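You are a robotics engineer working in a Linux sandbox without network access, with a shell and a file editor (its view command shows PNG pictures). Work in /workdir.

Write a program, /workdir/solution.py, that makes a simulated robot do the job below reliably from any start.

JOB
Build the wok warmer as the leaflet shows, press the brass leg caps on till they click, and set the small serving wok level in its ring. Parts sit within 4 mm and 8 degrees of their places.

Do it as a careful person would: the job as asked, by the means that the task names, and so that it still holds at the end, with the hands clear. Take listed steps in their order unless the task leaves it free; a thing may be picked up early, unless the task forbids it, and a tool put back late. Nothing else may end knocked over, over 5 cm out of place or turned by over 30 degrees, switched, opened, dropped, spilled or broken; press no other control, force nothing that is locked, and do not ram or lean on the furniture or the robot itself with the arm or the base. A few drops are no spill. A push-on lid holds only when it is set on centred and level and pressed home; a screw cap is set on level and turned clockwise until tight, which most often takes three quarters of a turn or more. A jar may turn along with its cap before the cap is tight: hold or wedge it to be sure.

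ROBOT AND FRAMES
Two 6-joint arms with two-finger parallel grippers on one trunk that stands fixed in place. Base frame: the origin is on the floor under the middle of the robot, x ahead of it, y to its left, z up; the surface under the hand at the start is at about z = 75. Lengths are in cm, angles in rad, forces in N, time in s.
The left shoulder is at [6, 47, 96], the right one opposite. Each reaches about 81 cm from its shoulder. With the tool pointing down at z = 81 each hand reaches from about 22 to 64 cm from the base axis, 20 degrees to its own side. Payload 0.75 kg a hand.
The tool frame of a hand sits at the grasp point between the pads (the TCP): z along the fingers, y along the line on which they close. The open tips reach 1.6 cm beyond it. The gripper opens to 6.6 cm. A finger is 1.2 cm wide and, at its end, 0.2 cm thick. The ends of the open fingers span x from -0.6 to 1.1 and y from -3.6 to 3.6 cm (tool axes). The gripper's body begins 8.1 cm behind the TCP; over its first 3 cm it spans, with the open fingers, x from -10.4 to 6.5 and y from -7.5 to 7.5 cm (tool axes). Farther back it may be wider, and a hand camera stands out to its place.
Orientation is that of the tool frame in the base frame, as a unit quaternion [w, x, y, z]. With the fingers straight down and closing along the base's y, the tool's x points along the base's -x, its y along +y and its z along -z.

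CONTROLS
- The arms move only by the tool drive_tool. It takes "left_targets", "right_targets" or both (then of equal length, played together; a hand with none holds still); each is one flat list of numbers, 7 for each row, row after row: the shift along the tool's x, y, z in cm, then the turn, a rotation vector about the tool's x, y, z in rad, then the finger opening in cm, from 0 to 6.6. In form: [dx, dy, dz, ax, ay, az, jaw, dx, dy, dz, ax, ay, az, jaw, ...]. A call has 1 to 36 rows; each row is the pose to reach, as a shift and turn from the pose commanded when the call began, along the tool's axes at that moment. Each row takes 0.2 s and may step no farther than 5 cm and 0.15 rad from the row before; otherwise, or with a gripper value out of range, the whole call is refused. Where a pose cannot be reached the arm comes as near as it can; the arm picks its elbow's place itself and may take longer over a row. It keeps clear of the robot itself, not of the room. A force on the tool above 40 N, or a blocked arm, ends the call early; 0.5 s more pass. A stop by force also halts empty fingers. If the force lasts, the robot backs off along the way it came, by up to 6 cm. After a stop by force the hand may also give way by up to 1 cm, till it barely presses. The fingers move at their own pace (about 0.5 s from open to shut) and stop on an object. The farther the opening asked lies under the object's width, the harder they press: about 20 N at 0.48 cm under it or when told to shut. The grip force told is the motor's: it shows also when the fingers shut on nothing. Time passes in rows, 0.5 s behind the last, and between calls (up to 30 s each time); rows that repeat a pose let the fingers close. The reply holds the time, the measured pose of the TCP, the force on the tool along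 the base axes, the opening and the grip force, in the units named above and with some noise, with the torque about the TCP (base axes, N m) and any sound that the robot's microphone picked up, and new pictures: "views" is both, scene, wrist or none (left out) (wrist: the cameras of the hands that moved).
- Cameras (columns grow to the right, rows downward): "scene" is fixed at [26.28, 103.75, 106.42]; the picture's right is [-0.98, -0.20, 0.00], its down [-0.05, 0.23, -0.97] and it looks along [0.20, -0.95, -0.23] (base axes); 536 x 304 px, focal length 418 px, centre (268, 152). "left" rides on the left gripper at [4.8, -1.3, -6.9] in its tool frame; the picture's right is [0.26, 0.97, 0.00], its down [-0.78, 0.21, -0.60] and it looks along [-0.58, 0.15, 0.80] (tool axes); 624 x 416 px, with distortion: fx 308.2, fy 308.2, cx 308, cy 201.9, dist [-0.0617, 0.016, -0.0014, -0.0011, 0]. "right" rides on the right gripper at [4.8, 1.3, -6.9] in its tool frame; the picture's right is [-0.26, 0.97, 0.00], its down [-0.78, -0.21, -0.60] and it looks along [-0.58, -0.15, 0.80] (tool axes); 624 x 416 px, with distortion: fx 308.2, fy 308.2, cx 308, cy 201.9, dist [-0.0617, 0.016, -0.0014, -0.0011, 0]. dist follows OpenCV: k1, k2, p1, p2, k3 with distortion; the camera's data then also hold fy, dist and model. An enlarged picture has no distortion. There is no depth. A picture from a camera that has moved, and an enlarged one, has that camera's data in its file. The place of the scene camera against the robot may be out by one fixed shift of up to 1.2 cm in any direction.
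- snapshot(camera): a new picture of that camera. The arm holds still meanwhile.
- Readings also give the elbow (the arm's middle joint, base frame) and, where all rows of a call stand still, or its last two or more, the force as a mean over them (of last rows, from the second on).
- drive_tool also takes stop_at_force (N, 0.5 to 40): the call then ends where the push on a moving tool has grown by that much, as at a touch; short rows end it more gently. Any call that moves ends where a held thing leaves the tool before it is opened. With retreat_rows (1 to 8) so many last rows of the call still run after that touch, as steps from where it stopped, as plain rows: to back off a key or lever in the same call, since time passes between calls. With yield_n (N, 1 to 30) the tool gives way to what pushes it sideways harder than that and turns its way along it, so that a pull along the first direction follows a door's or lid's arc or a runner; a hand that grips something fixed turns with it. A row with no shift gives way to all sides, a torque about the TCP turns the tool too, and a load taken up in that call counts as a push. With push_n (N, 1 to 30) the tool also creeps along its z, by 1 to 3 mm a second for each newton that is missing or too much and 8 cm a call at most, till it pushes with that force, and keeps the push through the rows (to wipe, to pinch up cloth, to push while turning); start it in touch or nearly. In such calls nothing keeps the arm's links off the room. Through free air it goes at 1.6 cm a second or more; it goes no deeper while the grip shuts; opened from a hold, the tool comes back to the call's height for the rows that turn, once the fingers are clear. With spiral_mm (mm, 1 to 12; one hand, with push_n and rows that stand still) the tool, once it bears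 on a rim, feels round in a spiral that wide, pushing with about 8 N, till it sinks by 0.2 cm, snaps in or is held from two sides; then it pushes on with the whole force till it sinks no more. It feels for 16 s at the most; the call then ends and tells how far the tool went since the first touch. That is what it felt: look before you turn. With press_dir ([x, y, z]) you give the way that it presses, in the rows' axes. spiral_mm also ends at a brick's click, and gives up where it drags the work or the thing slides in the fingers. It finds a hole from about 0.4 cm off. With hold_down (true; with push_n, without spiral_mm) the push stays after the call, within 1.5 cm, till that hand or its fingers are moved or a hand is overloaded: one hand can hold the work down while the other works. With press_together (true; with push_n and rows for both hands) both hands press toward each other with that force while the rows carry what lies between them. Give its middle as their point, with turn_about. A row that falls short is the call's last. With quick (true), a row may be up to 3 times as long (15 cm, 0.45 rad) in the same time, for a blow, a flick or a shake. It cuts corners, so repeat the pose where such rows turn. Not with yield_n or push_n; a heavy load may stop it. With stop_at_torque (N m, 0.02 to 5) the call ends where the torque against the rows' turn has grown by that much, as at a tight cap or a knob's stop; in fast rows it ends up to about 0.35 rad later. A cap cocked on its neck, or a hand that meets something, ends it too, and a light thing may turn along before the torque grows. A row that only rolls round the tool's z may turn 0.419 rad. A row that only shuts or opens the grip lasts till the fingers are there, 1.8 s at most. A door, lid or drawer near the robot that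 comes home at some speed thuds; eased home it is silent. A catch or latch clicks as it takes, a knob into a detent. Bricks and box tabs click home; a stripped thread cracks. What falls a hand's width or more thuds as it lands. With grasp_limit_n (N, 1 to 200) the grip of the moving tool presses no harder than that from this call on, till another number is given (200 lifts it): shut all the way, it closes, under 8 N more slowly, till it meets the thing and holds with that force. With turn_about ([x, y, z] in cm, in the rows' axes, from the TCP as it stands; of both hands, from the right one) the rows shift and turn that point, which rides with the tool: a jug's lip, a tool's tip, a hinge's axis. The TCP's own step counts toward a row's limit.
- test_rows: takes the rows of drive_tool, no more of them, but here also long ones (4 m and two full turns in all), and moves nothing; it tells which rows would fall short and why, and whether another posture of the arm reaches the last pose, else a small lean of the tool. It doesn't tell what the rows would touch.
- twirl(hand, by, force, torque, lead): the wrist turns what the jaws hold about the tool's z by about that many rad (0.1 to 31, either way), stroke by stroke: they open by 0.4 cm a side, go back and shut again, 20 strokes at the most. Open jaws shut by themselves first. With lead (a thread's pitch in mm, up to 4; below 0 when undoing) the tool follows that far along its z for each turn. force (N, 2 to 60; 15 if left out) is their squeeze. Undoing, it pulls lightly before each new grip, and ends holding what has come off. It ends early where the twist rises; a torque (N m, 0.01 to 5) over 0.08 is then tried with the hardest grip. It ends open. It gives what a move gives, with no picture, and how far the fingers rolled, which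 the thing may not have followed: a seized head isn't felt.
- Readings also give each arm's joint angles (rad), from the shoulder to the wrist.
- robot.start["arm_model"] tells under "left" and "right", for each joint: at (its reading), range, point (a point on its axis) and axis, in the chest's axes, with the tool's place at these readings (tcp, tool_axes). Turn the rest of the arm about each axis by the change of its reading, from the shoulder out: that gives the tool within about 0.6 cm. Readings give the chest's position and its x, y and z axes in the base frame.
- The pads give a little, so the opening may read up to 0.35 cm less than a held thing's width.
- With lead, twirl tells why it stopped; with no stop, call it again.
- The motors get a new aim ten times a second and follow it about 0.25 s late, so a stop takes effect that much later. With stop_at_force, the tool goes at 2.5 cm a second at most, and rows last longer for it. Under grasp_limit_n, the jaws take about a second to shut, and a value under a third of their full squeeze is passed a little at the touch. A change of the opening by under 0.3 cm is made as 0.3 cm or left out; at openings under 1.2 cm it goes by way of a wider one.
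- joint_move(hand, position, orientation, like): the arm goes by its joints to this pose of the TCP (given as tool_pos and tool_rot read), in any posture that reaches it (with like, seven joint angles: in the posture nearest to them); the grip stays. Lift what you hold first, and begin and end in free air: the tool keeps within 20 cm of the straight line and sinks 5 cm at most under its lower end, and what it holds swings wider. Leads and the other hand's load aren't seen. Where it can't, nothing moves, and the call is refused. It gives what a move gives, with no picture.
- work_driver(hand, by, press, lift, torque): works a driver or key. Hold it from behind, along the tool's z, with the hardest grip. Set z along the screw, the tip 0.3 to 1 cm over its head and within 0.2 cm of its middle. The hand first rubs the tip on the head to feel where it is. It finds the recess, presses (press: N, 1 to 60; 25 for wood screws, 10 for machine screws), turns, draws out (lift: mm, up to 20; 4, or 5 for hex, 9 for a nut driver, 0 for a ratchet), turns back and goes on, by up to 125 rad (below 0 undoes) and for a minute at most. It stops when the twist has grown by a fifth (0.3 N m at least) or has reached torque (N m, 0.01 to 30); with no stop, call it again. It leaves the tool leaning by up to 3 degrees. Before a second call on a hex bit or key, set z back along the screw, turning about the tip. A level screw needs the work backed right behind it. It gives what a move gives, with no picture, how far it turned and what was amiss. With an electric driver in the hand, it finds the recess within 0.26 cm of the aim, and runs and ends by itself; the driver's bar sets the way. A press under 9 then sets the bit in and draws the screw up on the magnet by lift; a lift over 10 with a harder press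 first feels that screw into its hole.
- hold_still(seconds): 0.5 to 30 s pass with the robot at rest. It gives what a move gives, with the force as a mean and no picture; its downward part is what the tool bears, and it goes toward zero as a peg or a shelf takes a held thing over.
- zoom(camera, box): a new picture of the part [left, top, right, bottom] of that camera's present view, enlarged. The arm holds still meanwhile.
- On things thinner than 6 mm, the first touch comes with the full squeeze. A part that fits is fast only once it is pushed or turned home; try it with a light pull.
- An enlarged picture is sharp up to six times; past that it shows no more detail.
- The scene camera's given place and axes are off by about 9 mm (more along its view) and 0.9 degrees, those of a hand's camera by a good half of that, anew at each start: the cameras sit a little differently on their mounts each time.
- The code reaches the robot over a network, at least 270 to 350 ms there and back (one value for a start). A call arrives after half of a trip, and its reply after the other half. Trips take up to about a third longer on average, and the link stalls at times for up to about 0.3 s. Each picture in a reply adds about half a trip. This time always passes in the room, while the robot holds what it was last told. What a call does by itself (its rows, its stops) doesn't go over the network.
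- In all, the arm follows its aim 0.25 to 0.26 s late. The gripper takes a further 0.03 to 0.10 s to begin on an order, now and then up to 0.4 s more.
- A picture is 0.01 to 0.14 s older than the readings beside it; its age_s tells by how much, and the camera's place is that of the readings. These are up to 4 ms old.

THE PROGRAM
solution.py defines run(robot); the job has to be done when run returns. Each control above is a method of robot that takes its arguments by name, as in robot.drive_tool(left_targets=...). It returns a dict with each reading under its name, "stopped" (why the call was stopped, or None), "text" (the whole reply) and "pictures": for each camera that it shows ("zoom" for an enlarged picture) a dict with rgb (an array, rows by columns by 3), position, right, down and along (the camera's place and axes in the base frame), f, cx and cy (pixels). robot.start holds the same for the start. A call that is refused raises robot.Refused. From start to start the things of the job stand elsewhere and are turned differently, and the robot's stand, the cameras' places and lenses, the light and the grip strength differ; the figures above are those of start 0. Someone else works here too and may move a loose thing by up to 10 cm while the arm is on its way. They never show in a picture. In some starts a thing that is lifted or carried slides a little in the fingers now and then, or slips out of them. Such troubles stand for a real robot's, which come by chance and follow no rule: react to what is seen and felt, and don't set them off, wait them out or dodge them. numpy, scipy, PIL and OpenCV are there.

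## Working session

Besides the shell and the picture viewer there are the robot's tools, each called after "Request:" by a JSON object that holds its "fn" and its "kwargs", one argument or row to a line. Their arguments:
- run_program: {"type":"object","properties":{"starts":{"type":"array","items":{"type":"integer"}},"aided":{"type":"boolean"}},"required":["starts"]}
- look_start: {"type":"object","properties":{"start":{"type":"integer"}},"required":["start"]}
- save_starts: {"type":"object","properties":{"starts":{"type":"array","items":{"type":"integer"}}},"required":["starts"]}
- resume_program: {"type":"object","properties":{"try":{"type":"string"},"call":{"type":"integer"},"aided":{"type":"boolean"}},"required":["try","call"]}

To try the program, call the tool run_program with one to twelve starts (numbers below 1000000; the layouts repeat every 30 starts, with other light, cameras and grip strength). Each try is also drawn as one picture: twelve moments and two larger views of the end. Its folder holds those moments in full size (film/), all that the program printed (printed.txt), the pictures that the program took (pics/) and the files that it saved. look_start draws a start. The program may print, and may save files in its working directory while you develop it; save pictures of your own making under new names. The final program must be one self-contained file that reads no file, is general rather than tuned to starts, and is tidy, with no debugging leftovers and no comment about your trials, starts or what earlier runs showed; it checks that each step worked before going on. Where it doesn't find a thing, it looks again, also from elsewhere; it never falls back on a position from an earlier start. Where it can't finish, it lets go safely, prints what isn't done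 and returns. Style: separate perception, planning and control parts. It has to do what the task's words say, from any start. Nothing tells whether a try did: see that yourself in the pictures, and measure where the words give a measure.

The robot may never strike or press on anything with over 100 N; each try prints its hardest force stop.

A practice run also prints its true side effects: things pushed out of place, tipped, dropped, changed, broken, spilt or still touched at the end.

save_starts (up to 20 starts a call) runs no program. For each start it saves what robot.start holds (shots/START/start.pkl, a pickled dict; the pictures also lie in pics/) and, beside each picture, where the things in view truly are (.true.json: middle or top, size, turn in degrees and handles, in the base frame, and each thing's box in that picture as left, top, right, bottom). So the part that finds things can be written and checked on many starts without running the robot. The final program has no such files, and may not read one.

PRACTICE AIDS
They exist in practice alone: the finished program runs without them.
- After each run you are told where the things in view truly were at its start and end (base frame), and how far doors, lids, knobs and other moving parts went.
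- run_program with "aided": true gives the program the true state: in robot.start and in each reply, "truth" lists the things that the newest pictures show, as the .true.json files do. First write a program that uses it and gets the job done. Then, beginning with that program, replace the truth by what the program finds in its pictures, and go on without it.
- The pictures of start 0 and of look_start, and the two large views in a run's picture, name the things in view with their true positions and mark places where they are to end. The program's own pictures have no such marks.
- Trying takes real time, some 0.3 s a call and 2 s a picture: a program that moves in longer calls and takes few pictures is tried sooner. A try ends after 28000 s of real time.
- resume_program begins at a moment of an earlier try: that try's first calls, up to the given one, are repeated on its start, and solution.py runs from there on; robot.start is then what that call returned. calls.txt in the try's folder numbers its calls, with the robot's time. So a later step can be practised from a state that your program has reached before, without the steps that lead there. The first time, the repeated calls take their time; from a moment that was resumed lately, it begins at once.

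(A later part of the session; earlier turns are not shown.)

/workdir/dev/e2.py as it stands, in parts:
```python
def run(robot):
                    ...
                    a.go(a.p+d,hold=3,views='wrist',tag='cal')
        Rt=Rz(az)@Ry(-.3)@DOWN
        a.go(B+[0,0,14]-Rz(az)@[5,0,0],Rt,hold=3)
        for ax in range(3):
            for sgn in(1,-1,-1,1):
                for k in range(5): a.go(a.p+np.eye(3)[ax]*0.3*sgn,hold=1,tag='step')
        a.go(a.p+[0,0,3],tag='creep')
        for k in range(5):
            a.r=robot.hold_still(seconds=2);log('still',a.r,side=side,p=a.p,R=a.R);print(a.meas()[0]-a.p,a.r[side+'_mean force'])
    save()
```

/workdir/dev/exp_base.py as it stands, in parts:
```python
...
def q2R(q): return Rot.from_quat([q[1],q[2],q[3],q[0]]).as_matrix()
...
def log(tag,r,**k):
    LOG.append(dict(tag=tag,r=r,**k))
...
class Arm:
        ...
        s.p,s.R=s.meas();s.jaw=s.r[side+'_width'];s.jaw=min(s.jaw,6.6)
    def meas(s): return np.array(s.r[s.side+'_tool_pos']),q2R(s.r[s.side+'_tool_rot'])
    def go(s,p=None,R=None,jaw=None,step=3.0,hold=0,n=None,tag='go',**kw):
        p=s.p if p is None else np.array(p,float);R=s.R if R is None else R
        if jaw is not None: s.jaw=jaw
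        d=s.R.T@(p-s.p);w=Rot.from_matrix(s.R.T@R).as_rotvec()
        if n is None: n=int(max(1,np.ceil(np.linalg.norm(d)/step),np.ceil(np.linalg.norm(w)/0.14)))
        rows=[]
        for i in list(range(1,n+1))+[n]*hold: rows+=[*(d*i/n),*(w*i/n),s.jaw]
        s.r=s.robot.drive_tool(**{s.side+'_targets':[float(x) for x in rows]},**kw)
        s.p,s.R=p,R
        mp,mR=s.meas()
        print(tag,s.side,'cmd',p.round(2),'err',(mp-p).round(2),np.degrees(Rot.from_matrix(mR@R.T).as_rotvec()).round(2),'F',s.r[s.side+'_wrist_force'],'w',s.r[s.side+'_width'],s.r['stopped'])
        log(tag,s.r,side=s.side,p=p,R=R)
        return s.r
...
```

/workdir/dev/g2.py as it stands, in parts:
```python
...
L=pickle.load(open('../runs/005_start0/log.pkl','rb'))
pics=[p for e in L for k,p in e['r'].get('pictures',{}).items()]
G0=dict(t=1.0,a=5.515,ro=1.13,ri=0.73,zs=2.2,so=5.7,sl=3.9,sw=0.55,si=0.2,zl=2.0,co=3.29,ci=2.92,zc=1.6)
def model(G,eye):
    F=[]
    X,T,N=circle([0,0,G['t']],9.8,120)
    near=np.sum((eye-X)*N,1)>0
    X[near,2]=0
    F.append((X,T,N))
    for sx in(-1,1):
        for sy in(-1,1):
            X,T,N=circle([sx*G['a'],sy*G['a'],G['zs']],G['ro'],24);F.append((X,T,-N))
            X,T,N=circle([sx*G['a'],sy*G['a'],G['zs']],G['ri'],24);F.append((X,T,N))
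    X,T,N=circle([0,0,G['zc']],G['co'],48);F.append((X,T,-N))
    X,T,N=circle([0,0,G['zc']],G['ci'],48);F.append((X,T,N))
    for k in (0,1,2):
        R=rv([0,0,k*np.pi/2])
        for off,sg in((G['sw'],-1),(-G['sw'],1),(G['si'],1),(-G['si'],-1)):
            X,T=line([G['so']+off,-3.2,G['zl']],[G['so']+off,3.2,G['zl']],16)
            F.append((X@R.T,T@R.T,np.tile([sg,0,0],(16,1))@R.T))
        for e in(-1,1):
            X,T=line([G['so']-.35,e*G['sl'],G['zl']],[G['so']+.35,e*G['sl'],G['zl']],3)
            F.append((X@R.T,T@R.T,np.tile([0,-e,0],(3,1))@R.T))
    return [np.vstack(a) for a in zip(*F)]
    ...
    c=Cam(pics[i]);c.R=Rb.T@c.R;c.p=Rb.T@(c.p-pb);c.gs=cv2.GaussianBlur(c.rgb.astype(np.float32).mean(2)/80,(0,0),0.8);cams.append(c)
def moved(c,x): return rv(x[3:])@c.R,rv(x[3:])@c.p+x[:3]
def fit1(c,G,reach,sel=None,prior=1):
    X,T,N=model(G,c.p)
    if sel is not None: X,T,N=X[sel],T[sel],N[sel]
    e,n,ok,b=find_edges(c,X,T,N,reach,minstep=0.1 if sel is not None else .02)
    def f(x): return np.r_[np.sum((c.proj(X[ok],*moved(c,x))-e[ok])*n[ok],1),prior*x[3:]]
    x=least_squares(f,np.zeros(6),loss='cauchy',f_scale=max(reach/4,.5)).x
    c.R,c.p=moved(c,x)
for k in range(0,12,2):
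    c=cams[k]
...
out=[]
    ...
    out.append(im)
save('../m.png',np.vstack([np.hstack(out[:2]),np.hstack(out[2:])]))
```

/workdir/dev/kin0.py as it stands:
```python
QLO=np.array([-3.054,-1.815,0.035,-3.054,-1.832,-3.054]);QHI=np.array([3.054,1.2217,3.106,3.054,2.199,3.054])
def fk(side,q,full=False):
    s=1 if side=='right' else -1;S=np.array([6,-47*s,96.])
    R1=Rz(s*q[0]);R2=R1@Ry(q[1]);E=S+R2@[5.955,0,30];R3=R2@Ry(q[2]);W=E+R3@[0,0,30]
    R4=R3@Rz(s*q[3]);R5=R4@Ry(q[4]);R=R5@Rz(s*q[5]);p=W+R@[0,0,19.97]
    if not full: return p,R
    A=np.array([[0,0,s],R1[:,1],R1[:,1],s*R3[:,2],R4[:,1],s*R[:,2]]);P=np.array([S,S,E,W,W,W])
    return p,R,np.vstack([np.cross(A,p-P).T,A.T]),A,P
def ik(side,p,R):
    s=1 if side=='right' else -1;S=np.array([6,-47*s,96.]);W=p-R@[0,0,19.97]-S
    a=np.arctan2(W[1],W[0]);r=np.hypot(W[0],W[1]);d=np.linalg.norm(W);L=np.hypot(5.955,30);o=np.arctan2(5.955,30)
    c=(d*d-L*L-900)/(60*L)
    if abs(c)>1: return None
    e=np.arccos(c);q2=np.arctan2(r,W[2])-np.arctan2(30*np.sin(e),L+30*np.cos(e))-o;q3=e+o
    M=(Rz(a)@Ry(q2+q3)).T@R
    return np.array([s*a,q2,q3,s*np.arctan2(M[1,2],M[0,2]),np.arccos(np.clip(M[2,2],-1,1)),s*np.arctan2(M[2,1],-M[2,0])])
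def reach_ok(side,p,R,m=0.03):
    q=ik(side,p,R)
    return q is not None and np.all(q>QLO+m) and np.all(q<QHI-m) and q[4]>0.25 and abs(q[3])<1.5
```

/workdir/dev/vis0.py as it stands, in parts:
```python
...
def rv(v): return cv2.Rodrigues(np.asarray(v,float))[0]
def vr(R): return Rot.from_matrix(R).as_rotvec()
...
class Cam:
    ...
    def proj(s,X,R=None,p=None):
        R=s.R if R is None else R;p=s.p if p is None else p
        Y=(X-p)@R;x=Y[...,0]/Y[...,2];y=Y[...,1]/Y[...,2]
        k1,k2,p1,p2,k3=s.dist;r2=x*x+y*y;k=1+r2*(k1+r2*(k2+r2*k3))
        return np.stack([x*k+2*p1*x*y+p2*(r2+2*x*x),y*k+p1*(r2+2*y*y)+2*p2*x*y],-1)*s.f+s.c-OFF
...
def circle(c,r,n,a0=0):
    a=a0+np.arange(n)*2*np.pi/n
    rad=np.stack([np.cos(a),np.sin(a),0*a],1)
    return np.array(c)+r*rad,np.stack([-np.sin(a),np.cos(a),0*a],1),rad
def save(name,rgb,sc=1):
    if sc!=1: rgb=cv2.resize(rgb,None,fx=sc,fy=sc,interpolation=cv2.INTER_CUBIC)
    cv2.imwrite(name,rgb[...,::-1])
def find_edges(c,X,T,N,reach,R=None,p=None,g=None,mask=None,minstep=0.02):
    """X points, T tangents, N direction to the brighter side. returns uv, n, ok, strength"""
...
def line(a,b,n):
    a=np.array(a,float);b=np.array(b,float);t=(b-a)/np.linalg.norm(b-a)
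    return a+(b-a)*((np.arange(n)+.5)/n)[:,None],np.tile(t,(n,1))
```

Request:
{"fn": "run_program", "kwargs": {
  "starts": [19],
  "aided": true
}}

```text
start 19: the program ran to its end; ended at 452 s after 232 calls; force stops 0; side effects: none; picture: runs/006_start19/film.png
truly, at the start (base frame, cm): iron warmer base middle [38.8, 7.3, 76.1], turned -95.0 degrees; burner holder middle [31.4, -24.9, 77.0], turned 168.0 degrees; blue fuel cell middle [50.8, -8.8, 77.6], turned 95.0 degrees; brass flame collar middle [44.4, -30.5, 76.5], turned -86.0 degrees; green wind plate middle [53.9, -13.8, 78.7], turned 4.0 degrees; green wind plate middle [54.8, -27.8, 78.7], turned 4.0 degrees; warmer leg middle [62.7, -11.3, 80.6], turned -86.0 degrees; warmer leg middle [63.1, -17.2, 80.6], turned -86.0 degrees; warmer leg middle [63.5, -23.2, 80.6], turned -86.0 degrees; warmer leg middle [63.9, -29.2, 80.6], turned -86.0 degrees; black wok ring middle [39.3, 35.2, 77.4], turned -94.0 degrees; small serving wok middle [59.7, 33.6, 79.0], turned -94.0 degrees; brass leg cap middle [35.3, -13.0, 76.6], turned -86.0 degrees; brass leg cap middle [43.3, -16.5, 76.6], turned -55.0 degrees; brass leg cap middle [50.4, -23.9, 76.6], turned 41.0 degrees; brass leg cap middle [63.9, -33.4, 76.6], turned 93.0 degrees
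truly, at the end (base frame, cm): iron warmer base middle [38.8, 7.3, 76.1], turned -95.0 degrees; burner holder middle [31.4, -24.9, 77.0], turned 168.0 degrees; blue fuel cell middle [50.8, -8.8, 77.6], turned 95.0 degrees; brass flame collar middle [44.4, -30.5, 76.5], turned -86.0 degrees; green wind plate middle [53.9, -13.8, 78.7], turned 4.0 degrees; green wind plate middle [54.8, -27.8, 78.7], turned 4.0 degrees; warmer leg middle [62.7, -11.3, 80.6], turned -86.0 degrees; warmer leg middle [63.1, -17.2, 80.6], turned -86.0 degrees; warmer leg middle [63.5, -23.2, 80.6], turned -86.0 degrees; warmer leg middle [63.9, -29.2, 80.6], turned -86.0 degrees; black wok ring middle [39.3, 35.2, 77.4], turned -94.0 degrees; small serving wok middle [59.7, 33.6, 79.0], turned -94.0 degrees; warmer parts board middle [49.3, -21.1, 76.0], turned -86.0 degrees; serving wok board middle [49.3, 34.4, 76.0], turned -94.0 degrees
 None
step right cmd [36.21  3.02 90.7 ] err [ 0.27 -0.25 -0.37] [-0.51 -0.12 -0.09] F [-4.6, -7.5, -1.7] w 6.59 None
step right cmd [36.21  3.02 91.  ] err [ 0.26 -0.28 -0.56] [-0.72  0.02 -0.09] F [-3.1, -6.1, -1.7] w 6.59 None
step right cmd [36.21  3.02 91.3 ] err [ 0.26 -0.3  -0.75] [-0.88  0.06 -0.1 ] F [-2.3, -5.6, -2.3] w 6.59 None
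step right cmd [36.21  3.02 91.6 ] err [ 0.26 -0.29 -0.77] [-0.88  0.06 -0.1 ] F [-2.7, -5.8, -1.9] w 6.59 None
step right cmd [36.21  3.02 91.3 ] err [ 0.27 -0.24 -0.43] [-0.82 -0.04 -0.11] F [0.9, 2.3, 0.8] w 6.59 None
step right cmd [36.21  3.02 91.  ] err [ 0.34 -0.12 -0.1 ] [-0.45 -0.22 -0.1 ] F [1.3, 3.2, 2.2] w 6.59 None
step right cmd [36.21  3.02 90.7 ] err [ 0.35 -0.07  0.09] [-0.29 -0.28 -0.04] F [0.0, 1.1, 1.6] w 6.59 None
step right cmd [36.21  3.02 90.4 ] err [ 0.4  -0.03  0.25] [-0.01 -0.51 -0.15] F [1.4, 1.8, 1.9] w 6.59 None
step right cmd [36.21  3.02 90.1 ] err [0.43 0.02 0.37] [-0.01 -0.51 -0.15] F [-0.2, 1.0, 2.3] w 6.59 None
step right cmd [36.21  3.02 89.8 ] err [ 0.36 -0.06  0.31] [-0.08 -0.42 -0.04] F [0.7, 0.8, 1.7] w 6.59 None
step right cmd [36.21  3.02 89.5 ] err [ 0.31 -0.12  0.24] [-0.14 -0.32 -0.03] F [0.1, 1.5, 2.5] w 6.59 None
step right cmd [36.21  3.02 89.2 ] err [ 0.32 -0.11  0.31] [ 0.02 -0.36 -0.03] F [0.3, 1.0, 3.4] w 6.59 None
step right cmd [36.21  3.02 88.9 ] err [ 0.35 -0.07  0.31] [ 0.02 -0.36 -0.03] F [-0.1, 0.9, 2.6] w 6.59 None
step right cmd [36.21  3.02 88.6 ] err [ 0.36 -0.06  0.29] [ 0.02 -0.36 -0.03] F [0.4, 0.9, 4.0] w 6.59 None
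step right cmd [36.21  3.02 88.9 ] err [ 0.3  -0.1  -0.09] [-0.24 -0.38 -0.05] F [-0.6, -2.9, 0.2] w 6.59 None
step right cmd [36.21  3.02 89.2 ] err [ 0.2  -0.24 -0.38] [-0.66 -0.08 -0.1 ] F [-2.8, -5.1, -0.7] w 6.59 None
step right cmd [36.21  3.02 89.5 ] err [ 0.27 -0.16 -0.45] [-0.66 -0.08 -0.1 ] F [-3.1, -5.0, -2.4] w 6.59 None
step right cmd [36.21  3.02 89.8 ] err [ 0.23 -0.23 -0.75] [-0.72  0.02 -0.09] F [-0.3, -1.2, -2.4] w 6.59 None
step right cmd [36.21  3.02 90.1 ] err [ 0.16 -0.34 -0.99] [-1.1  0.2  0. ] F [-2.4, -4.5, -3.3] w 6.59 None
creep right cmd [36.21  3.02 93.1 ] err [ 0.14 -0.26 -1.91] [-1.84  0.58 -0.06] F [1.8, 1.7, -4.8] w 6.59 None
[ 0.15521731 -0.21020427 -1.75      ] [1.14, 1.52, -3.79]
[ 0.13521731 -0.20020427 -1.63      ] [3.22, 5.02, -2.37]
[ 0.14521731 -0.17020427 -1.54      ] [3.04, 4.94, -2.13]
[ 0.15521731 -0.15020427 -1.45      ] [2.94, 4.81, -1.99]
[ 0.12521731 -0.16020427 -1.35      ] [2.79, 4.47, -1.82]
```

```bash
cd /workdir/dev; cat > a2.py <<'E'
exec(open('exp_base.py').read());exec(open('kin0.py').read())
np.set_printoptions(precision=2,suppress=True,linewidth=170)
import matplotlib; matplotlib.use('Agg'); import matplotlib.pyplot as plt
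L=pickle.load(open('../runs/006_start19/log.pkl','rb'))
rows=[]
for e in L[1:]:
    s=e['side'];r=e['r'];p=np.array(r[s+'_tool_pos']);R=q2R(r[s+'_tool_rot'])
    q=np.delete(r[s+'_joint angles'],2);qi=ik(s,p,R);qc=ik(s,e['p'],e['R'])
    J=fk(s,q,True)[2].copy();J[:3]/=100
    tau=J.T@np.r_[r.get(s+'_mean force',r[s+'_wrist_force']),r[s+'_torque']]
    rows.append((s,e['tag'],q,qi,qc,tau,fk(s,q)[0]-p))
print(np.std([r[2]-r[3] for r in rows],0)*1000,np.mean([r[6] for r in rows],0),np.std([r[6] for r in rows],0))
fig,ax=plt.subplots(6,3,figsize=(20,16),width_ratios=[3,3,1])
for j in range(6):
    for k,s in enumerate(('left','right')):
        rr=[r for r in rows if r[0]==s]
        d=np.array([r[4][j]-r[2][j] for r in rr])*1000;dq=np.diff([r[4][j] for r in rr],prepend=0)
        ax[j,k].plot(d,'k-');ax[j,k].scatter(np.arange(len(d)),d,c=np.sign(dq),cmap='bwr');ax[j,k].grid()
        ax[j,2].plot(d,[r[5][j] for r in rr],'.')
plt.tight_layout();plt.savefig('../m.png',dpi=85)
E
python3 a2.py
```

```text
Traceback (most recent call last):
  File "/workdir/dev/a2.py", line 3, in <module>
    import matplotlib; matplotlib.use('Agg'); import matplotlib.pyplot as plt
    ^^^^^^^^^^^^^^^^^
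ModuleNotFoundError: No module named 'matplotlib'
```

```bash
cd /workdir/dev; cat > plot.py <<'E'
import numpy as np,cv2
def panel(series,w=600,h=220,title=''):
    """series: list of (x,y,color or colors,line)"""
    im=np.full((h,w,3),255,np.uint8)
    X=np.concatenate([np.asarray(s[0],float) for s in series]);Y=np.concatenate([np.asarray(s[1],float) for s in series])
    x0,x1,y0,y1=X.min(),X.max()+1e-9,Y.min(),Y.max()+1e-9
    f=lambda x,y:(int(45+(x-x0)/(x1-x0)*(w-55)),int(h-18-(y-y0)/(y1-y0)*(h-30)))
    def ticks(a,b):
        st=10**np.floor(np.log10((b-a)/3));st*= 5 if (b-a)/st>20 else 2 if (b-a)/st>8 else 1
        return np.arange(np.ceil(a/st)*st,b,st)
    for y in ticks(y0,y1):
        cv2.line(im,f(x0,y),f(x1,y),(120,120,120) if abs(y)<1e-9 else (220,220,220));cv2.putText(im,'%.3g'%(round(y,8)+0),(1,f(x0,y)[1]+4),0,.38,(0,0,0))
    for x in ticks(x0,x1):
        cv2.line(im,f(x,y0),f(x,y1),(220,220,220));cv2.putText(im,'%.3g'%(round(x,8)+0),(f(x,y0)[0]-8,h-4),0,.38,(0,0,0))
    for x,y,c,ln in series:
        P=[f(a,b) for a,b in zip(x,y)]
        if ln: cv2.polylines(im,[np.array(P)],False,(90,90,90) if isinstance(c,list) else c,1,cv2.LINE_AA)
        for i,p in enumerate(P): cv2.circle(im,p,2,c[i] if isinstance(c,list) else c,-1)
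    cv2.putText(im,title,(50,12),0,.45,(0,100,0))
    return im
def grid(rows,name='/workdir/m.png'): cv2.imwrite(name,np.vstack([np.hstack(r) for r in rows]))
E
sed -i 's/^import matplotlib.*/from plot import */; /^fig,ax/,$d' a2.py; cat >> a2.py <<'E'
G=[]
for j in range(6):
    row=[];sc=[]
    for k,s in enumerate(('left','right')):
        rr=[r for r in rows if r[0]==s]
        d=np.array([r[4][j]-r[2][j] for r in rr])*1000;dq=np.diff([r[4][j] for r in rr],prepend=0)
        row.append(panel([(np.arange(len(d)),d,[(0,0,255) if x>0 else (255,0,0) for x in dq],1)],700,200,f'{s} j{j} cmd-meas mrad'))
        sc.append((d,[r[5][j] for r in rr],[(0,0,255),(255,0,0)][k],0))
    G.append(row+[panel(sc,350,200,'tau vs d')])
grid(G)
E
python3 a2.py
```

```text
[0.82 1.04 1.74 1.38 1.5  1.51] [-0.01  0.    0.01] [0.03 0.03 0.04]
```

View /workdir/m.png

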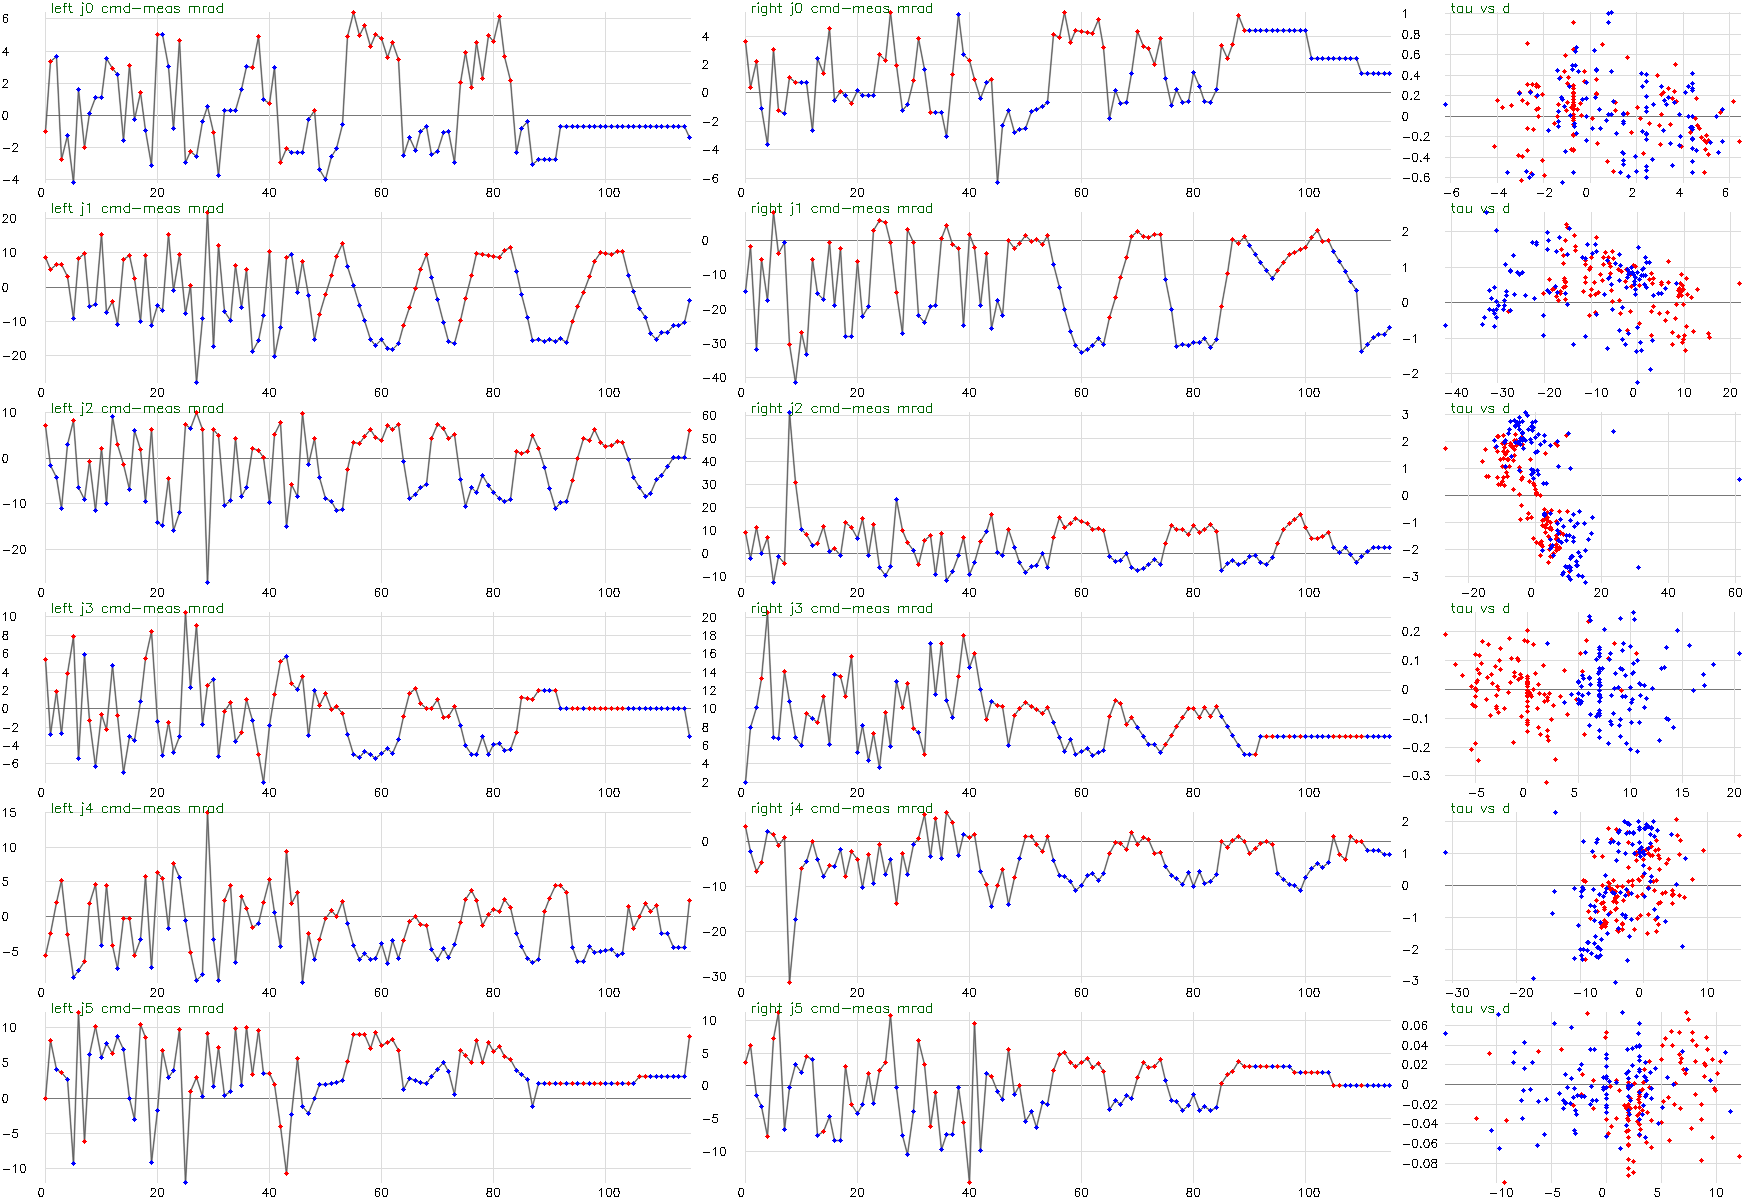

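```bash
cd /workdir/dev; cat > g3.py <<'E'
from vis0 import *
import sys
src=open('g2.py').read()
exec(src[src.index('def model'):src.index('Rb=rv')]);exec(src[src.index('def moved'):src.index('for k in range(0,12,2)')].replace("minstep=0.1 if sel is not None else .02)","minstep=0.1 if sel is not None else .02,mask=c.mask)"))
G={'t': 1.0, 'a': 5.515, 'ro': 1.125, 'ri': 0.735, 'zs': 2.2, 'so': 5.8, 'sl': 3.89, 'sw': 0.534, 'si': 0.172, 'zl': 1.85, 'co': 3.282, 'ci': 2.921, 'zc': 1.58}
run=sys.argv[1]
L=pickle.load(open(f'../runs/{run}/log.pkl','rb'))
b=[t for t in L[0]['r']['truth'] if 'base' in t['name']][0]
Rb=rv([0,0,np.radians(b['yaw'])]);pb=np.array([*b['centre'][:2],75])
res=[];out=[]
for side in('left','right'):
    E=[e for e in L if e['tag']=='cal' and e['side']==side]
    mx=np.percentile([e['r']['pictures'][side]['rgb'].mean(2) for e in E],90,axis=0)
    mask=cv2.dilate((mx<np.percentile(mx,95)*0.62).astype(np.float32),np.ones((7,7)))
    cv2.imwrite(f'mask_{side}.png',np.hstack([mask*255,mx]))
    for e in E:
        c=Cam(e['r']['pictures'][side]);c.R=Rb.T@c.R;c.p=Rb.T@(c.p-pb);c.gs=cv2.GaussianBlur(c.rgb.astype(np.float32).mean(2)/80,(0,0),0.8);c.mask=mask
        for reach in(30,20,12,8,5): fit1(c,G,reach,np.arange(120),2000)
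        best=None;R0,p0=c.R,c.p
        for dy in np.radians([-4,-2,0,2,4]):
            c.R,c.p=rv([0,0,dy])@R0,rv([0,0,dy])@p0
            for reach in(3,3,2,2,2): fit1(c,G,reach,prior=30)
            X,T,N=model(G,c.p);ed,n,ok,bb=find_edges(c,X,T,N,2,mask=mask);r=np.sum((c.proj(X)-ed)*n,1)
            sc=np.sum(ok*np.exp(-r**2/0.5))
            if best is None or sc>best[0]: best=(sc,c.R,c.p,np.median(abs(r[ok])),ok.sum())
        c.R,c.p=best[1:3]
        Rw=Rb@c.R;pw=Rb@c.p+pb
        q=np.delete(e['r'][side+'_joint angles'],2)
        print(side,q,'dp',pw-c.p0,'drot',np.degrees(vr(Rw@c.R0.T)),'%.0f %.2f %d'%(best[0],best[3],best[4]))
        res.append(dict(side=side,q=q,R0=c.R0,p0=c.p0,R=Rw,p=pw,score=best[0],med=best[3],cmd=(e['p'],e['R'])))
        if len(res)%8==0:
            im=c.rgb.copy()
            for u in c.proj(model(G,c.p)[0]): cv2.circle(im,tuple(np.round(u).astype(int)),0,(255,0,0),-1)
            out.append(im)
pickle.dump(res,open(f'cal_{run}.pkl','wb'))
save('../m.png',np.vstack([np.hstack(out[i:i+3]) for i in range(0,len(out)-2,3)]))
E
time python3 g3.py 006_start19 | awk 'NR%3==0'
```

```text
left [0.749 0.531 1.22  0.405 1.325 1.492] dp [ 0.544  0.6   -0.007] drot [-2.787  0.836 -1.958] 248 0.17 372
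left [0.803 0.182 2.08  0.723 0.674 0.154] dp [0.964 0.259 0.027] drot [-1.763  0.626 -1.364] 240 0.37 388
left [ 0.963 -0.075  2.133  0.178  0.862  0.511] dp [0.695 0.361 0.027] drot [-1.144  1.798 -1.943] 185 0.25 238
left [ 0.913 -0.08   2.15   0.192  0.866  0.456] dp [0.666 0.486 0.099] drot [-1.409  1.9   -1.844] 183 0.27 243
left [0.904 0.045 2.128 0.387 0.442 1.047] dp [ 0.919  0.707 -0.105] drot [-1.178  0.342 -1.494] 244 0.26 319
left [ 0.962  0.145  1.787 -0.061  1.162 -0.023] dp [ 0.604  0.03  -0.042] drot [-0.259  2.701 -1.943] 198 0.23 256
left [0.86  0.014 1.983 0.508 0.878 0.932] dp [ 0.712  0.448 -0.057] drot [-2.159  0.637 -1.652] 290 0.24 371
left [0.824 0.007 1.988 0.522 0.895 0.883] dp [ 0.714  0.455 -0.065] drot [-2.258  0.547 -1.624] 282 0.21 344
left [1.03  0.695 0.927 0.127 1.623 1.145] dp [ 0.72   0.657 -0.01 ] drot [-2.011  2.769 -2.463] 259 0.17 308
left [0.819 0.738 0.672 0.281 2.033 0.644] dp [ 0.774  0.362 -0.022] drot [-2.511  2.9   -2.734] 223 0.15 287
left [ 0.885  0.162  1.676 -0.298  1.347 -1.124] dp [ 0.36  -0.075 -0.465] drot [ 0.57   2.779 -1.937] 224 0.21 265
left [ 0.848  0.157  1.679 -0.297  1.335 -1.159] dp [ 0.403 -0.063 -0.457] drot [ 0.469  2.761 -1.946] 258 0.21 313
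left [0.935 0.227 1.904 0.515 0.614 0.941] dp [ 0.855  0.599 -0.103] drot [-1.662  0.415 -1.541] 253 0.24 343
left [0.759 0.405 1.588 0.311 1.22  0.23 ] dp [ 0.776  0.239 -0.049] drot [-2.284  1.955 -1.913] 289 0.15 355
left [0.805 0.438 1.405 0.276 1.473 0.459] dp [ 0.771  0.326 -0.016] drot [-2.562  2.474 -2.021] 313 0.16 380
left [0.773 0.45  1.401 0.276 1.485 0.431] dp [ 0.765  0.393 -0.059] drot [-2.765  2.413 -2.066] 292 0.18 368
right [ 1.236  0.768  0.927 -0.286  1.592  0.019] dp [ 0.2   -0.639  0.567] drot [-0.276  2.827 -4.242] 239 0.37 344
right [ 1.368  0.965  0.501 -0.382  1.311  2.541] dp [ 1.024 -0.636  0.367] drot [ 0.785  4.329 -2.816] 185 0.40 309
right [ 1.131  0.871  0.585 -0.346  1.939 -0.648] dp [ 0.62  -0.924  0.41 ] drot [ 0.462  2.636 -3.058] 261 0.25 337
right [ 1.126  1.002  0.29  -0.374  2.065 -0.716] dp [ 0.438 -0.881  0.361] drot [ 0.471  2.162 -2.784] 242 0.21 288
right [ 1.15   0.478  1.44  -0.246  1.222 -0.014] dp [ 0.004 -0.964  0.581] drot [ 0.095  3.173 -4.893] 194 0.37 295
right [ 0.934  0.553  1.363 -0.119  1.117 -0.695] dp [ 0.035 -1.031  0.495] drot [ 0.638  3.09  -5.041] 156 0.46 258
right [ 0.761  0.22   1.791  0.173  0.958 -0.838] dp [ 0.146 -1.273  0.693] drot [ 1.064  3.89  -4.64 ] 96 0.38 151
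right [ 0.759  0.234  1.751  0.175  0.967 -0.838] dp [-0.712  6.317 -8.055] drot [3.241 0.916 2.963] 39 0.55 78
right [ 1.279  1.026  0.496 -0.173  1.653  0.796] dp [ 0.576 -0.393  1.017] drot [-0.575  4.062 -3.613] 206 0.39 327
right [ 0.628  0.707  1.189  0.625  0.855 -2.916] dp [ 0.806 -1.549  0.598] drot [ 2.631  3.37  -3.942] 159 0.31 212
right [1.203 0.122 1.969 0.251 0.581 0.688] dp [ 0.38  -0.947 -0.881] drot [-0.925  1.932 -2.706] 107 0.39 174
right [1.189 0.136 1.937 0.264 0.588 0.672] dp [ 0.136 -0.838  0.512] drot [ 0.175  4.137 -4.242] 119 0.31 166
right [1.018 0.321 1.908 0.787 0.494 0.162] dp [ 0.554 -0.599  0.977] drot [ 0.484  4.52  -4.381] 154 0.34 241
right [ 1.161  0.237  1.78  -0.215  0.944  0.239] dp [ 4.971 -4.476  0.762] drot [-0.387  3.657  7.777] 82 0.33 132
right [ 1.173  0.243  1.682 -0.468  1.093 -0.541] dp [-0.065 -1.193  0.279] drot [ 0.417  2.68  -4.996] 153 0.38 242
right [ 1.157  0.269  1.62  -0.461  1.103 -0.562] dp [-0.196 -1.249  0.158] drot [ 0.652  2.521 -4.952] 128 0.35 184[ WARN:0@1.028] global loadsave.cpp:1063 imwrite_ Unsupported depth image for selected encoder is fallbacked to CV_8U.

real	0m21.150s
user	0m20.725s
sys	0m0.596s
```

View /workdir/m.png

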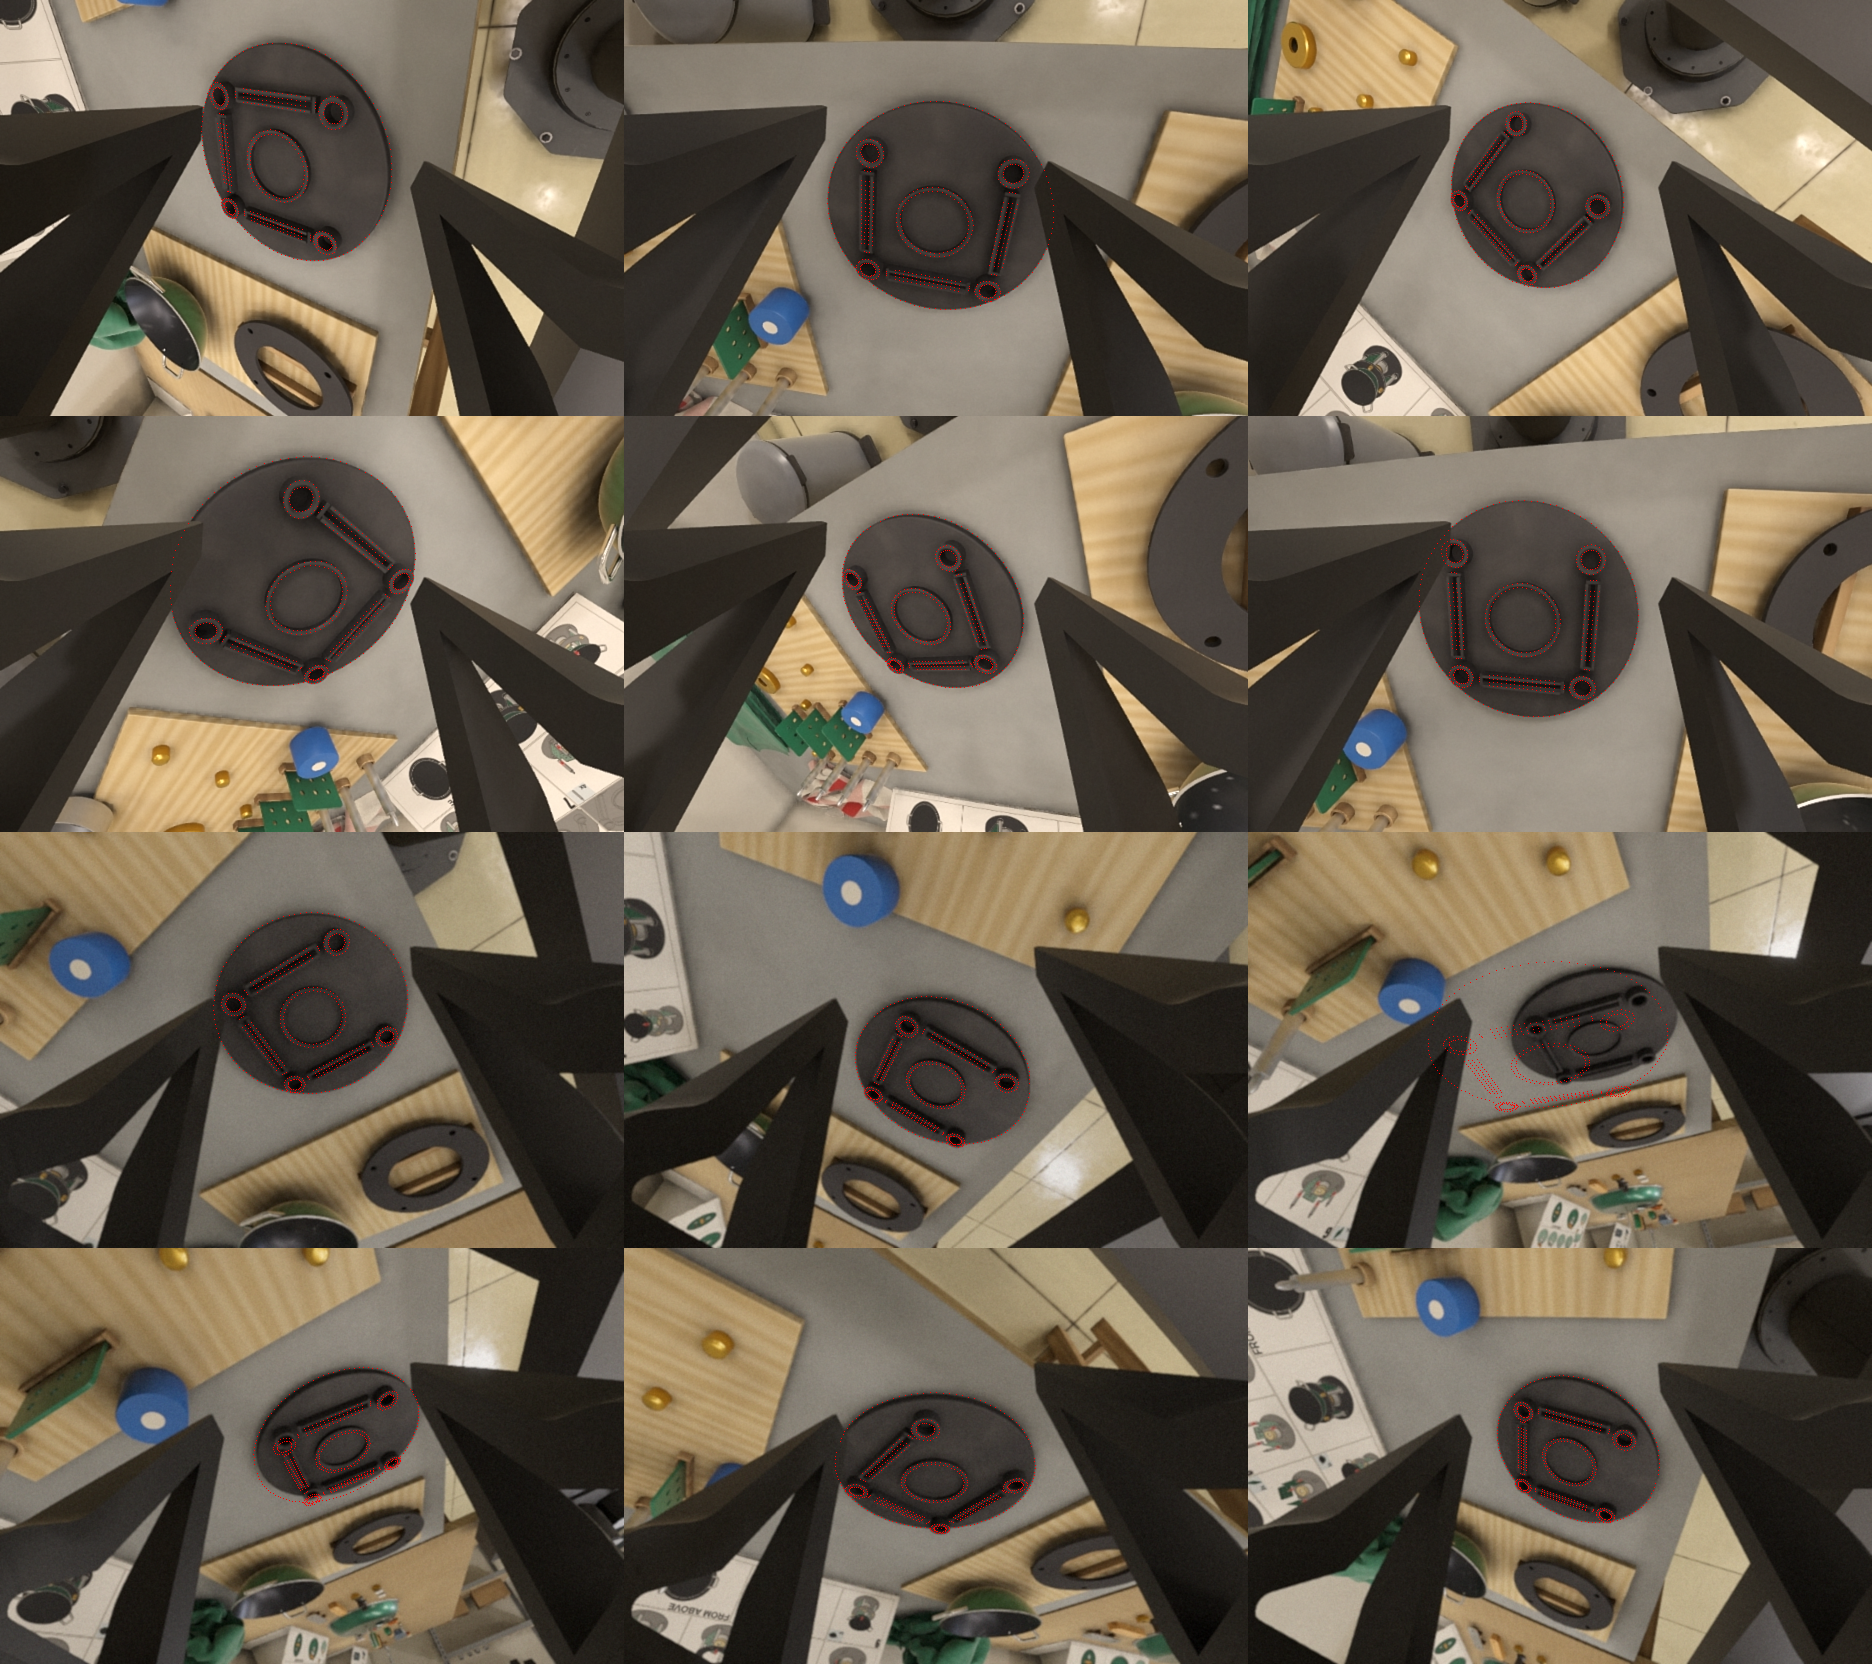

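```bash
cd /workdir/dev; sed -i 's/mask=cv2.dilate((mx<np.percentile(mx,95)\*0.62).astype(np.float32),np.ones((7,7)))/mx=np.max([e["r"]["pictures"][side]["rgb"].mean(2) for e in E],axis=0);mask=(mx<75).astype(np.float32);mask[:,225:400]=0;mask=cv2.dilate(mask,np.ones((7,7)))/' g3.py; python3 g3.py 006_start19 >/dev/null 2>&1
cat > a3.py <<'E'
exec(open('exp_base.py').read());exec(open('kin0.py').read())
from vis0 import *
import sys
res=pickle.load(open(f'cal_{sys.argv[1]}.pkl','rb'))
def grav(side,q):
    p,R,J,A,P=fk(side,q,True)
    S,E,W=P[0],P[2],P[3]
    m=[(0.8,(S+E)/2+(E-S)*.2,1),(0.32,E+(W-E)*.35,2),(0.41,E+(W-E)*.8,3),(0.12,W+R[:,2]*4,4),(0.6,W+R[:,2]*10,5)]
    t=np.zeros(6)
    for mm,c,last in m:
        for j in range(last+1): t[j]+=A[j]@np.cross((c-P[j])/100,[0,0,-9.81*mm])
    return t
for side in('left','right'):
    D=[r for r in res if r['side']==side and r['score']>(170 if side=='left' else 150)]
    print(side,len(D))
    for r in D:
        p,R=fk(side,r['q']);r['mp']=R.T@(r['p0']-p);r['mR']=R.T@r['R0'];r['g']=grav(side,r['q'])
    print('mount',np.mean([r['mp'] for r in D],0),np.std([r['mp'] for r in D],0), np.std([vr(r['mR']@D[0]['mR'].T) for r in D],0)*57)
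    for use in(['off'],['off','mount'],['off','mount','world'],['off','mount','world','flex'],['off','mount','world','play'],['off','mount','world','gain'],['off','mount','world','flex','play'],['off','mount','world','flex','play','gain']):
        def f(x):
            P={k:np.zeros(6) for k in('off','mount','world','flex','play','gain')};P.update(zip(use,x.reshape(-1,6)));o=[]
            for r in D:
                q=r['q']+P['off']*.01+P['flex']*.01*r['g']+P['play']*.01*np.tanh(r['g']/0.05)+P['gain']*.01*r['q']
                p,R=fk(side,q);pc=p+R@(r['mp']+P['mount'][:3]);Rc=R@rv(P['mount'][3:]*.01)@r['mR']
                W=rv(P['world'][3:]*.01);pc=W@(pc-[40,7,75])+[40,7,75]+P['world'][:3];Rc=W@Rc
                tgt=r['R'][:,2]*25+r['p']
                o.append(np.r_[pc+Rc[:,2]*25-tgt,np.degrees(vr(Rc@r['R'].T))*.3])
            return np.r_[np.concatenate(o),x*.01]
        s=least_squares(f,np.zeros(6*len(use)),loss='soft_l1',f_scale=.1)
        e=s.fun[:6*len(D)].reshape(-1,6)/[1,1,1,.3,.3,.3]
        print(use,'mad',1.48*np.median(abs(e),0));
        if len(use)>2:
            for k,v in zip(use,s.x.reshape(-1,6)): print('     ',k,v.round(2))
E
python3 a3.py 006_start19
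```

```text
left 48
mount [ 4.826 -1.276 -6.925] [0.038 0.046 0.033] [0.058 0.066 0.057]
['off'] mad [0.059 0.086 0.067 0.976 0.511 0.248]
['off', 'mount'] mad [0.035 0.05  0.022 0.082 0.212 0.054]
['off', 'mount', 'world'] mad [0.022 0.02  0.019 0.097 0.07  0.037]
      off [-0.48  0.43  0.31  3.92  0.31 -2.67]
      mount [-0.45  0.19  0.19  1.25  1.39  2.82]
      world [ 0.63  0.4   0.35 -0.01 -0.37  0.09]
['off', 'mount', 'world', 'flex'] mad [0.018 0.022 0.027 0.104 0.076 0.039]
      off [-0.48 -0.02  0.63  3.92  0.27 -2.77]
      mount [-0.46  0.19  0.22  1.27  1.41  2.72]
      world [ 0.65  0.38  0.32  0.07 -0.32  0.09]
      flex [-0.    0.03 -0.03  0.13  0.34  0.  ]
['off', 'mount', 'world', 'play'] mad [0.019 0.021 0.02  0.094 0.065 0.038]
      off [-0.49  0.22  0.17  3.92  0.25 -2.72]
      mount [-0.46  0.19  0.23  1.27  1.41  2.79]
      world [ 0.62  0.41  0.4  -0.   -0.36  0.1 ]
      play [0.   0.22 0.17 0.02 0.05 0.  ]
['off', 'mount', 'world', 'gain'] mad [0.019 0.017 0.027 0.098 0.069 0.036]
      off [-0.52 -0.    0.2   3.93  0.37 -2.74]
      mount [-0.47  0.19  0.24  1.26  1.38  2.76]
      world [ 0.63  0.43  0.25  0.19 -0.24  0.12]
      gain [ 0.06  0.22  0.12  0.03 -0.01  0.01]
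['off', 'mount', 'world', 'flex', 'play'] mad [0.019 0.025 0.026 0.101 0.07  0.042]
      off [-0.48 -0.02  0.31  3.92  0.26 -2.79]
      mount [-0.46  0.18  0.23  1.28  1.41  2.7 ]
      world [ 0.65  0.38  0.31  0.08 -0.31  0.09]
      flex [-0.    0.03 -0.03  0.08  0.15  0.  ]
      play [-0.   -0.02  0.31  0.01  0.03  0.  ]
['off', 'mount', 'world', 'flex', 'play', 'gain'] mad [0.017 0.022 0.02  0.11  0.071 0.042]
      off [-0.55 -0.21  0.12  3.92  0.15 -2.85]
      mount [-0.49  0.19  0.29  1.27  1.41  2.63]
      world [ 0.66  0.41  0.38  0.05 -0.33  0.15]
      flex [ 0.    0.11 -0.05  0.24  0.24 -0.  ]
      play [ 0.   -0.21  0.11  0.    0.04 -0.  ]
      gain [ 0.14 -0.18  0.24  0.05  0.15  0.02]
right 48
mount [ 4.715  1.244 -6.898] [0.049 0.055 0.038] [0.049 0.053 0.053]
['off'] mad [0.375 0.167 0.116 0.601 0.667 0.315]
['off', 'mount'] mad [0.043 0.044 0.057 0.201 0.213 0.081]
['off', 'mount', 'world'] mad [0.036 0.035 0.048 0.184 0.11  0.058]
      off [-1.64  0.53  0.51  5.9   1.7   1.  ]
      mount [ 0.19  0.05 -0.71  0.44  1.37  2.28]
      world [ 0.81 -0.39  0.5   0.52 -0.15 -1.06]
['off', 'mount', 'world', 'flex'] mad [0.033 0.038 0.044 0.155 0.109 0.079]
      off [-1.67  1.26  1.11  5.9   1.45  1.25]
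      mount [ 0.16  0.03 -0.57  0.39  1.48  1.99]
      world [ 0.8  -0.41  0.99  0.87 -0.39 -1.08]
      flex [-0.   -0.01 -0.23  0.53  1.23  0.  ]
['off', 'mount', 'world', 'play'] mad [0.033 0.034 0.049 0.164 0.125 0.067]
      off [-1.66  0.42  0.21  5.92  1.57  1.46]
      mount [ 0.18  0.02 -0.64  0.43  1.43  1.79]
      world [ 0.81 -0.41  0.74  0.68 -0.27 -1.07]
      play [0.   0.43 0.21 0.05 0.12 0.  ]
['off', 'mount', 'world', 'gain'] mad [0.029 0.036 0.053 0.141 0.108 0.075]
      off [-1.96  0.65 -0.4   5.87  1.93  1.19]
      mount [ 0.1   0.01 -0.43  0.43  1.39  2.02]
      world [ 0.83 -0.56  0.85  0.63 -0.18 -1.3 ]
      gain [ 0.46  0.41  0.44 -0.11 -0.13  0.03]
['off', 'mount', 'world', 'flex', 'play'] mad [0.034 0.041 0.042 0.165 0.103 0.08 ]
      off [-1.67  0.62  0.55  5.91  1.47  1.43]
      mount [ 0.16  0.02 -0.57  0.4   1.47  1.81]
      world [ 0.79 -0.42  0.95  0.82 -0.37 -1.08]
      flex [-0.   -0.01 -0.25  0.32  0.84 -0.  ]
      play [-0.    0.62  0.55  0.03  0.06  0.  ]
['off', 'mount', 'world', 'flex', 'play', 'gain'] mad [0.029 0.035 0.052 0.131 0.094 0.078]
      off [-1.98  0.49 -0.2   5.87  1.69  1.21]
      mount [ 0.09  0.01 -0.4   0.42  1.43  2.02]
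      world [ 0.86 -0.54  1.01  0.78 -0.28 -1.31]
      flex [ 0.   -0.04 -0.01 -0.09  0.34  0.  ]
      play [ 0.    0.49 -0.2   0.04  0.04 -0.  ]
      gain [ 0.49  0.61  0.48 -0.14  0.02  0.05]
```

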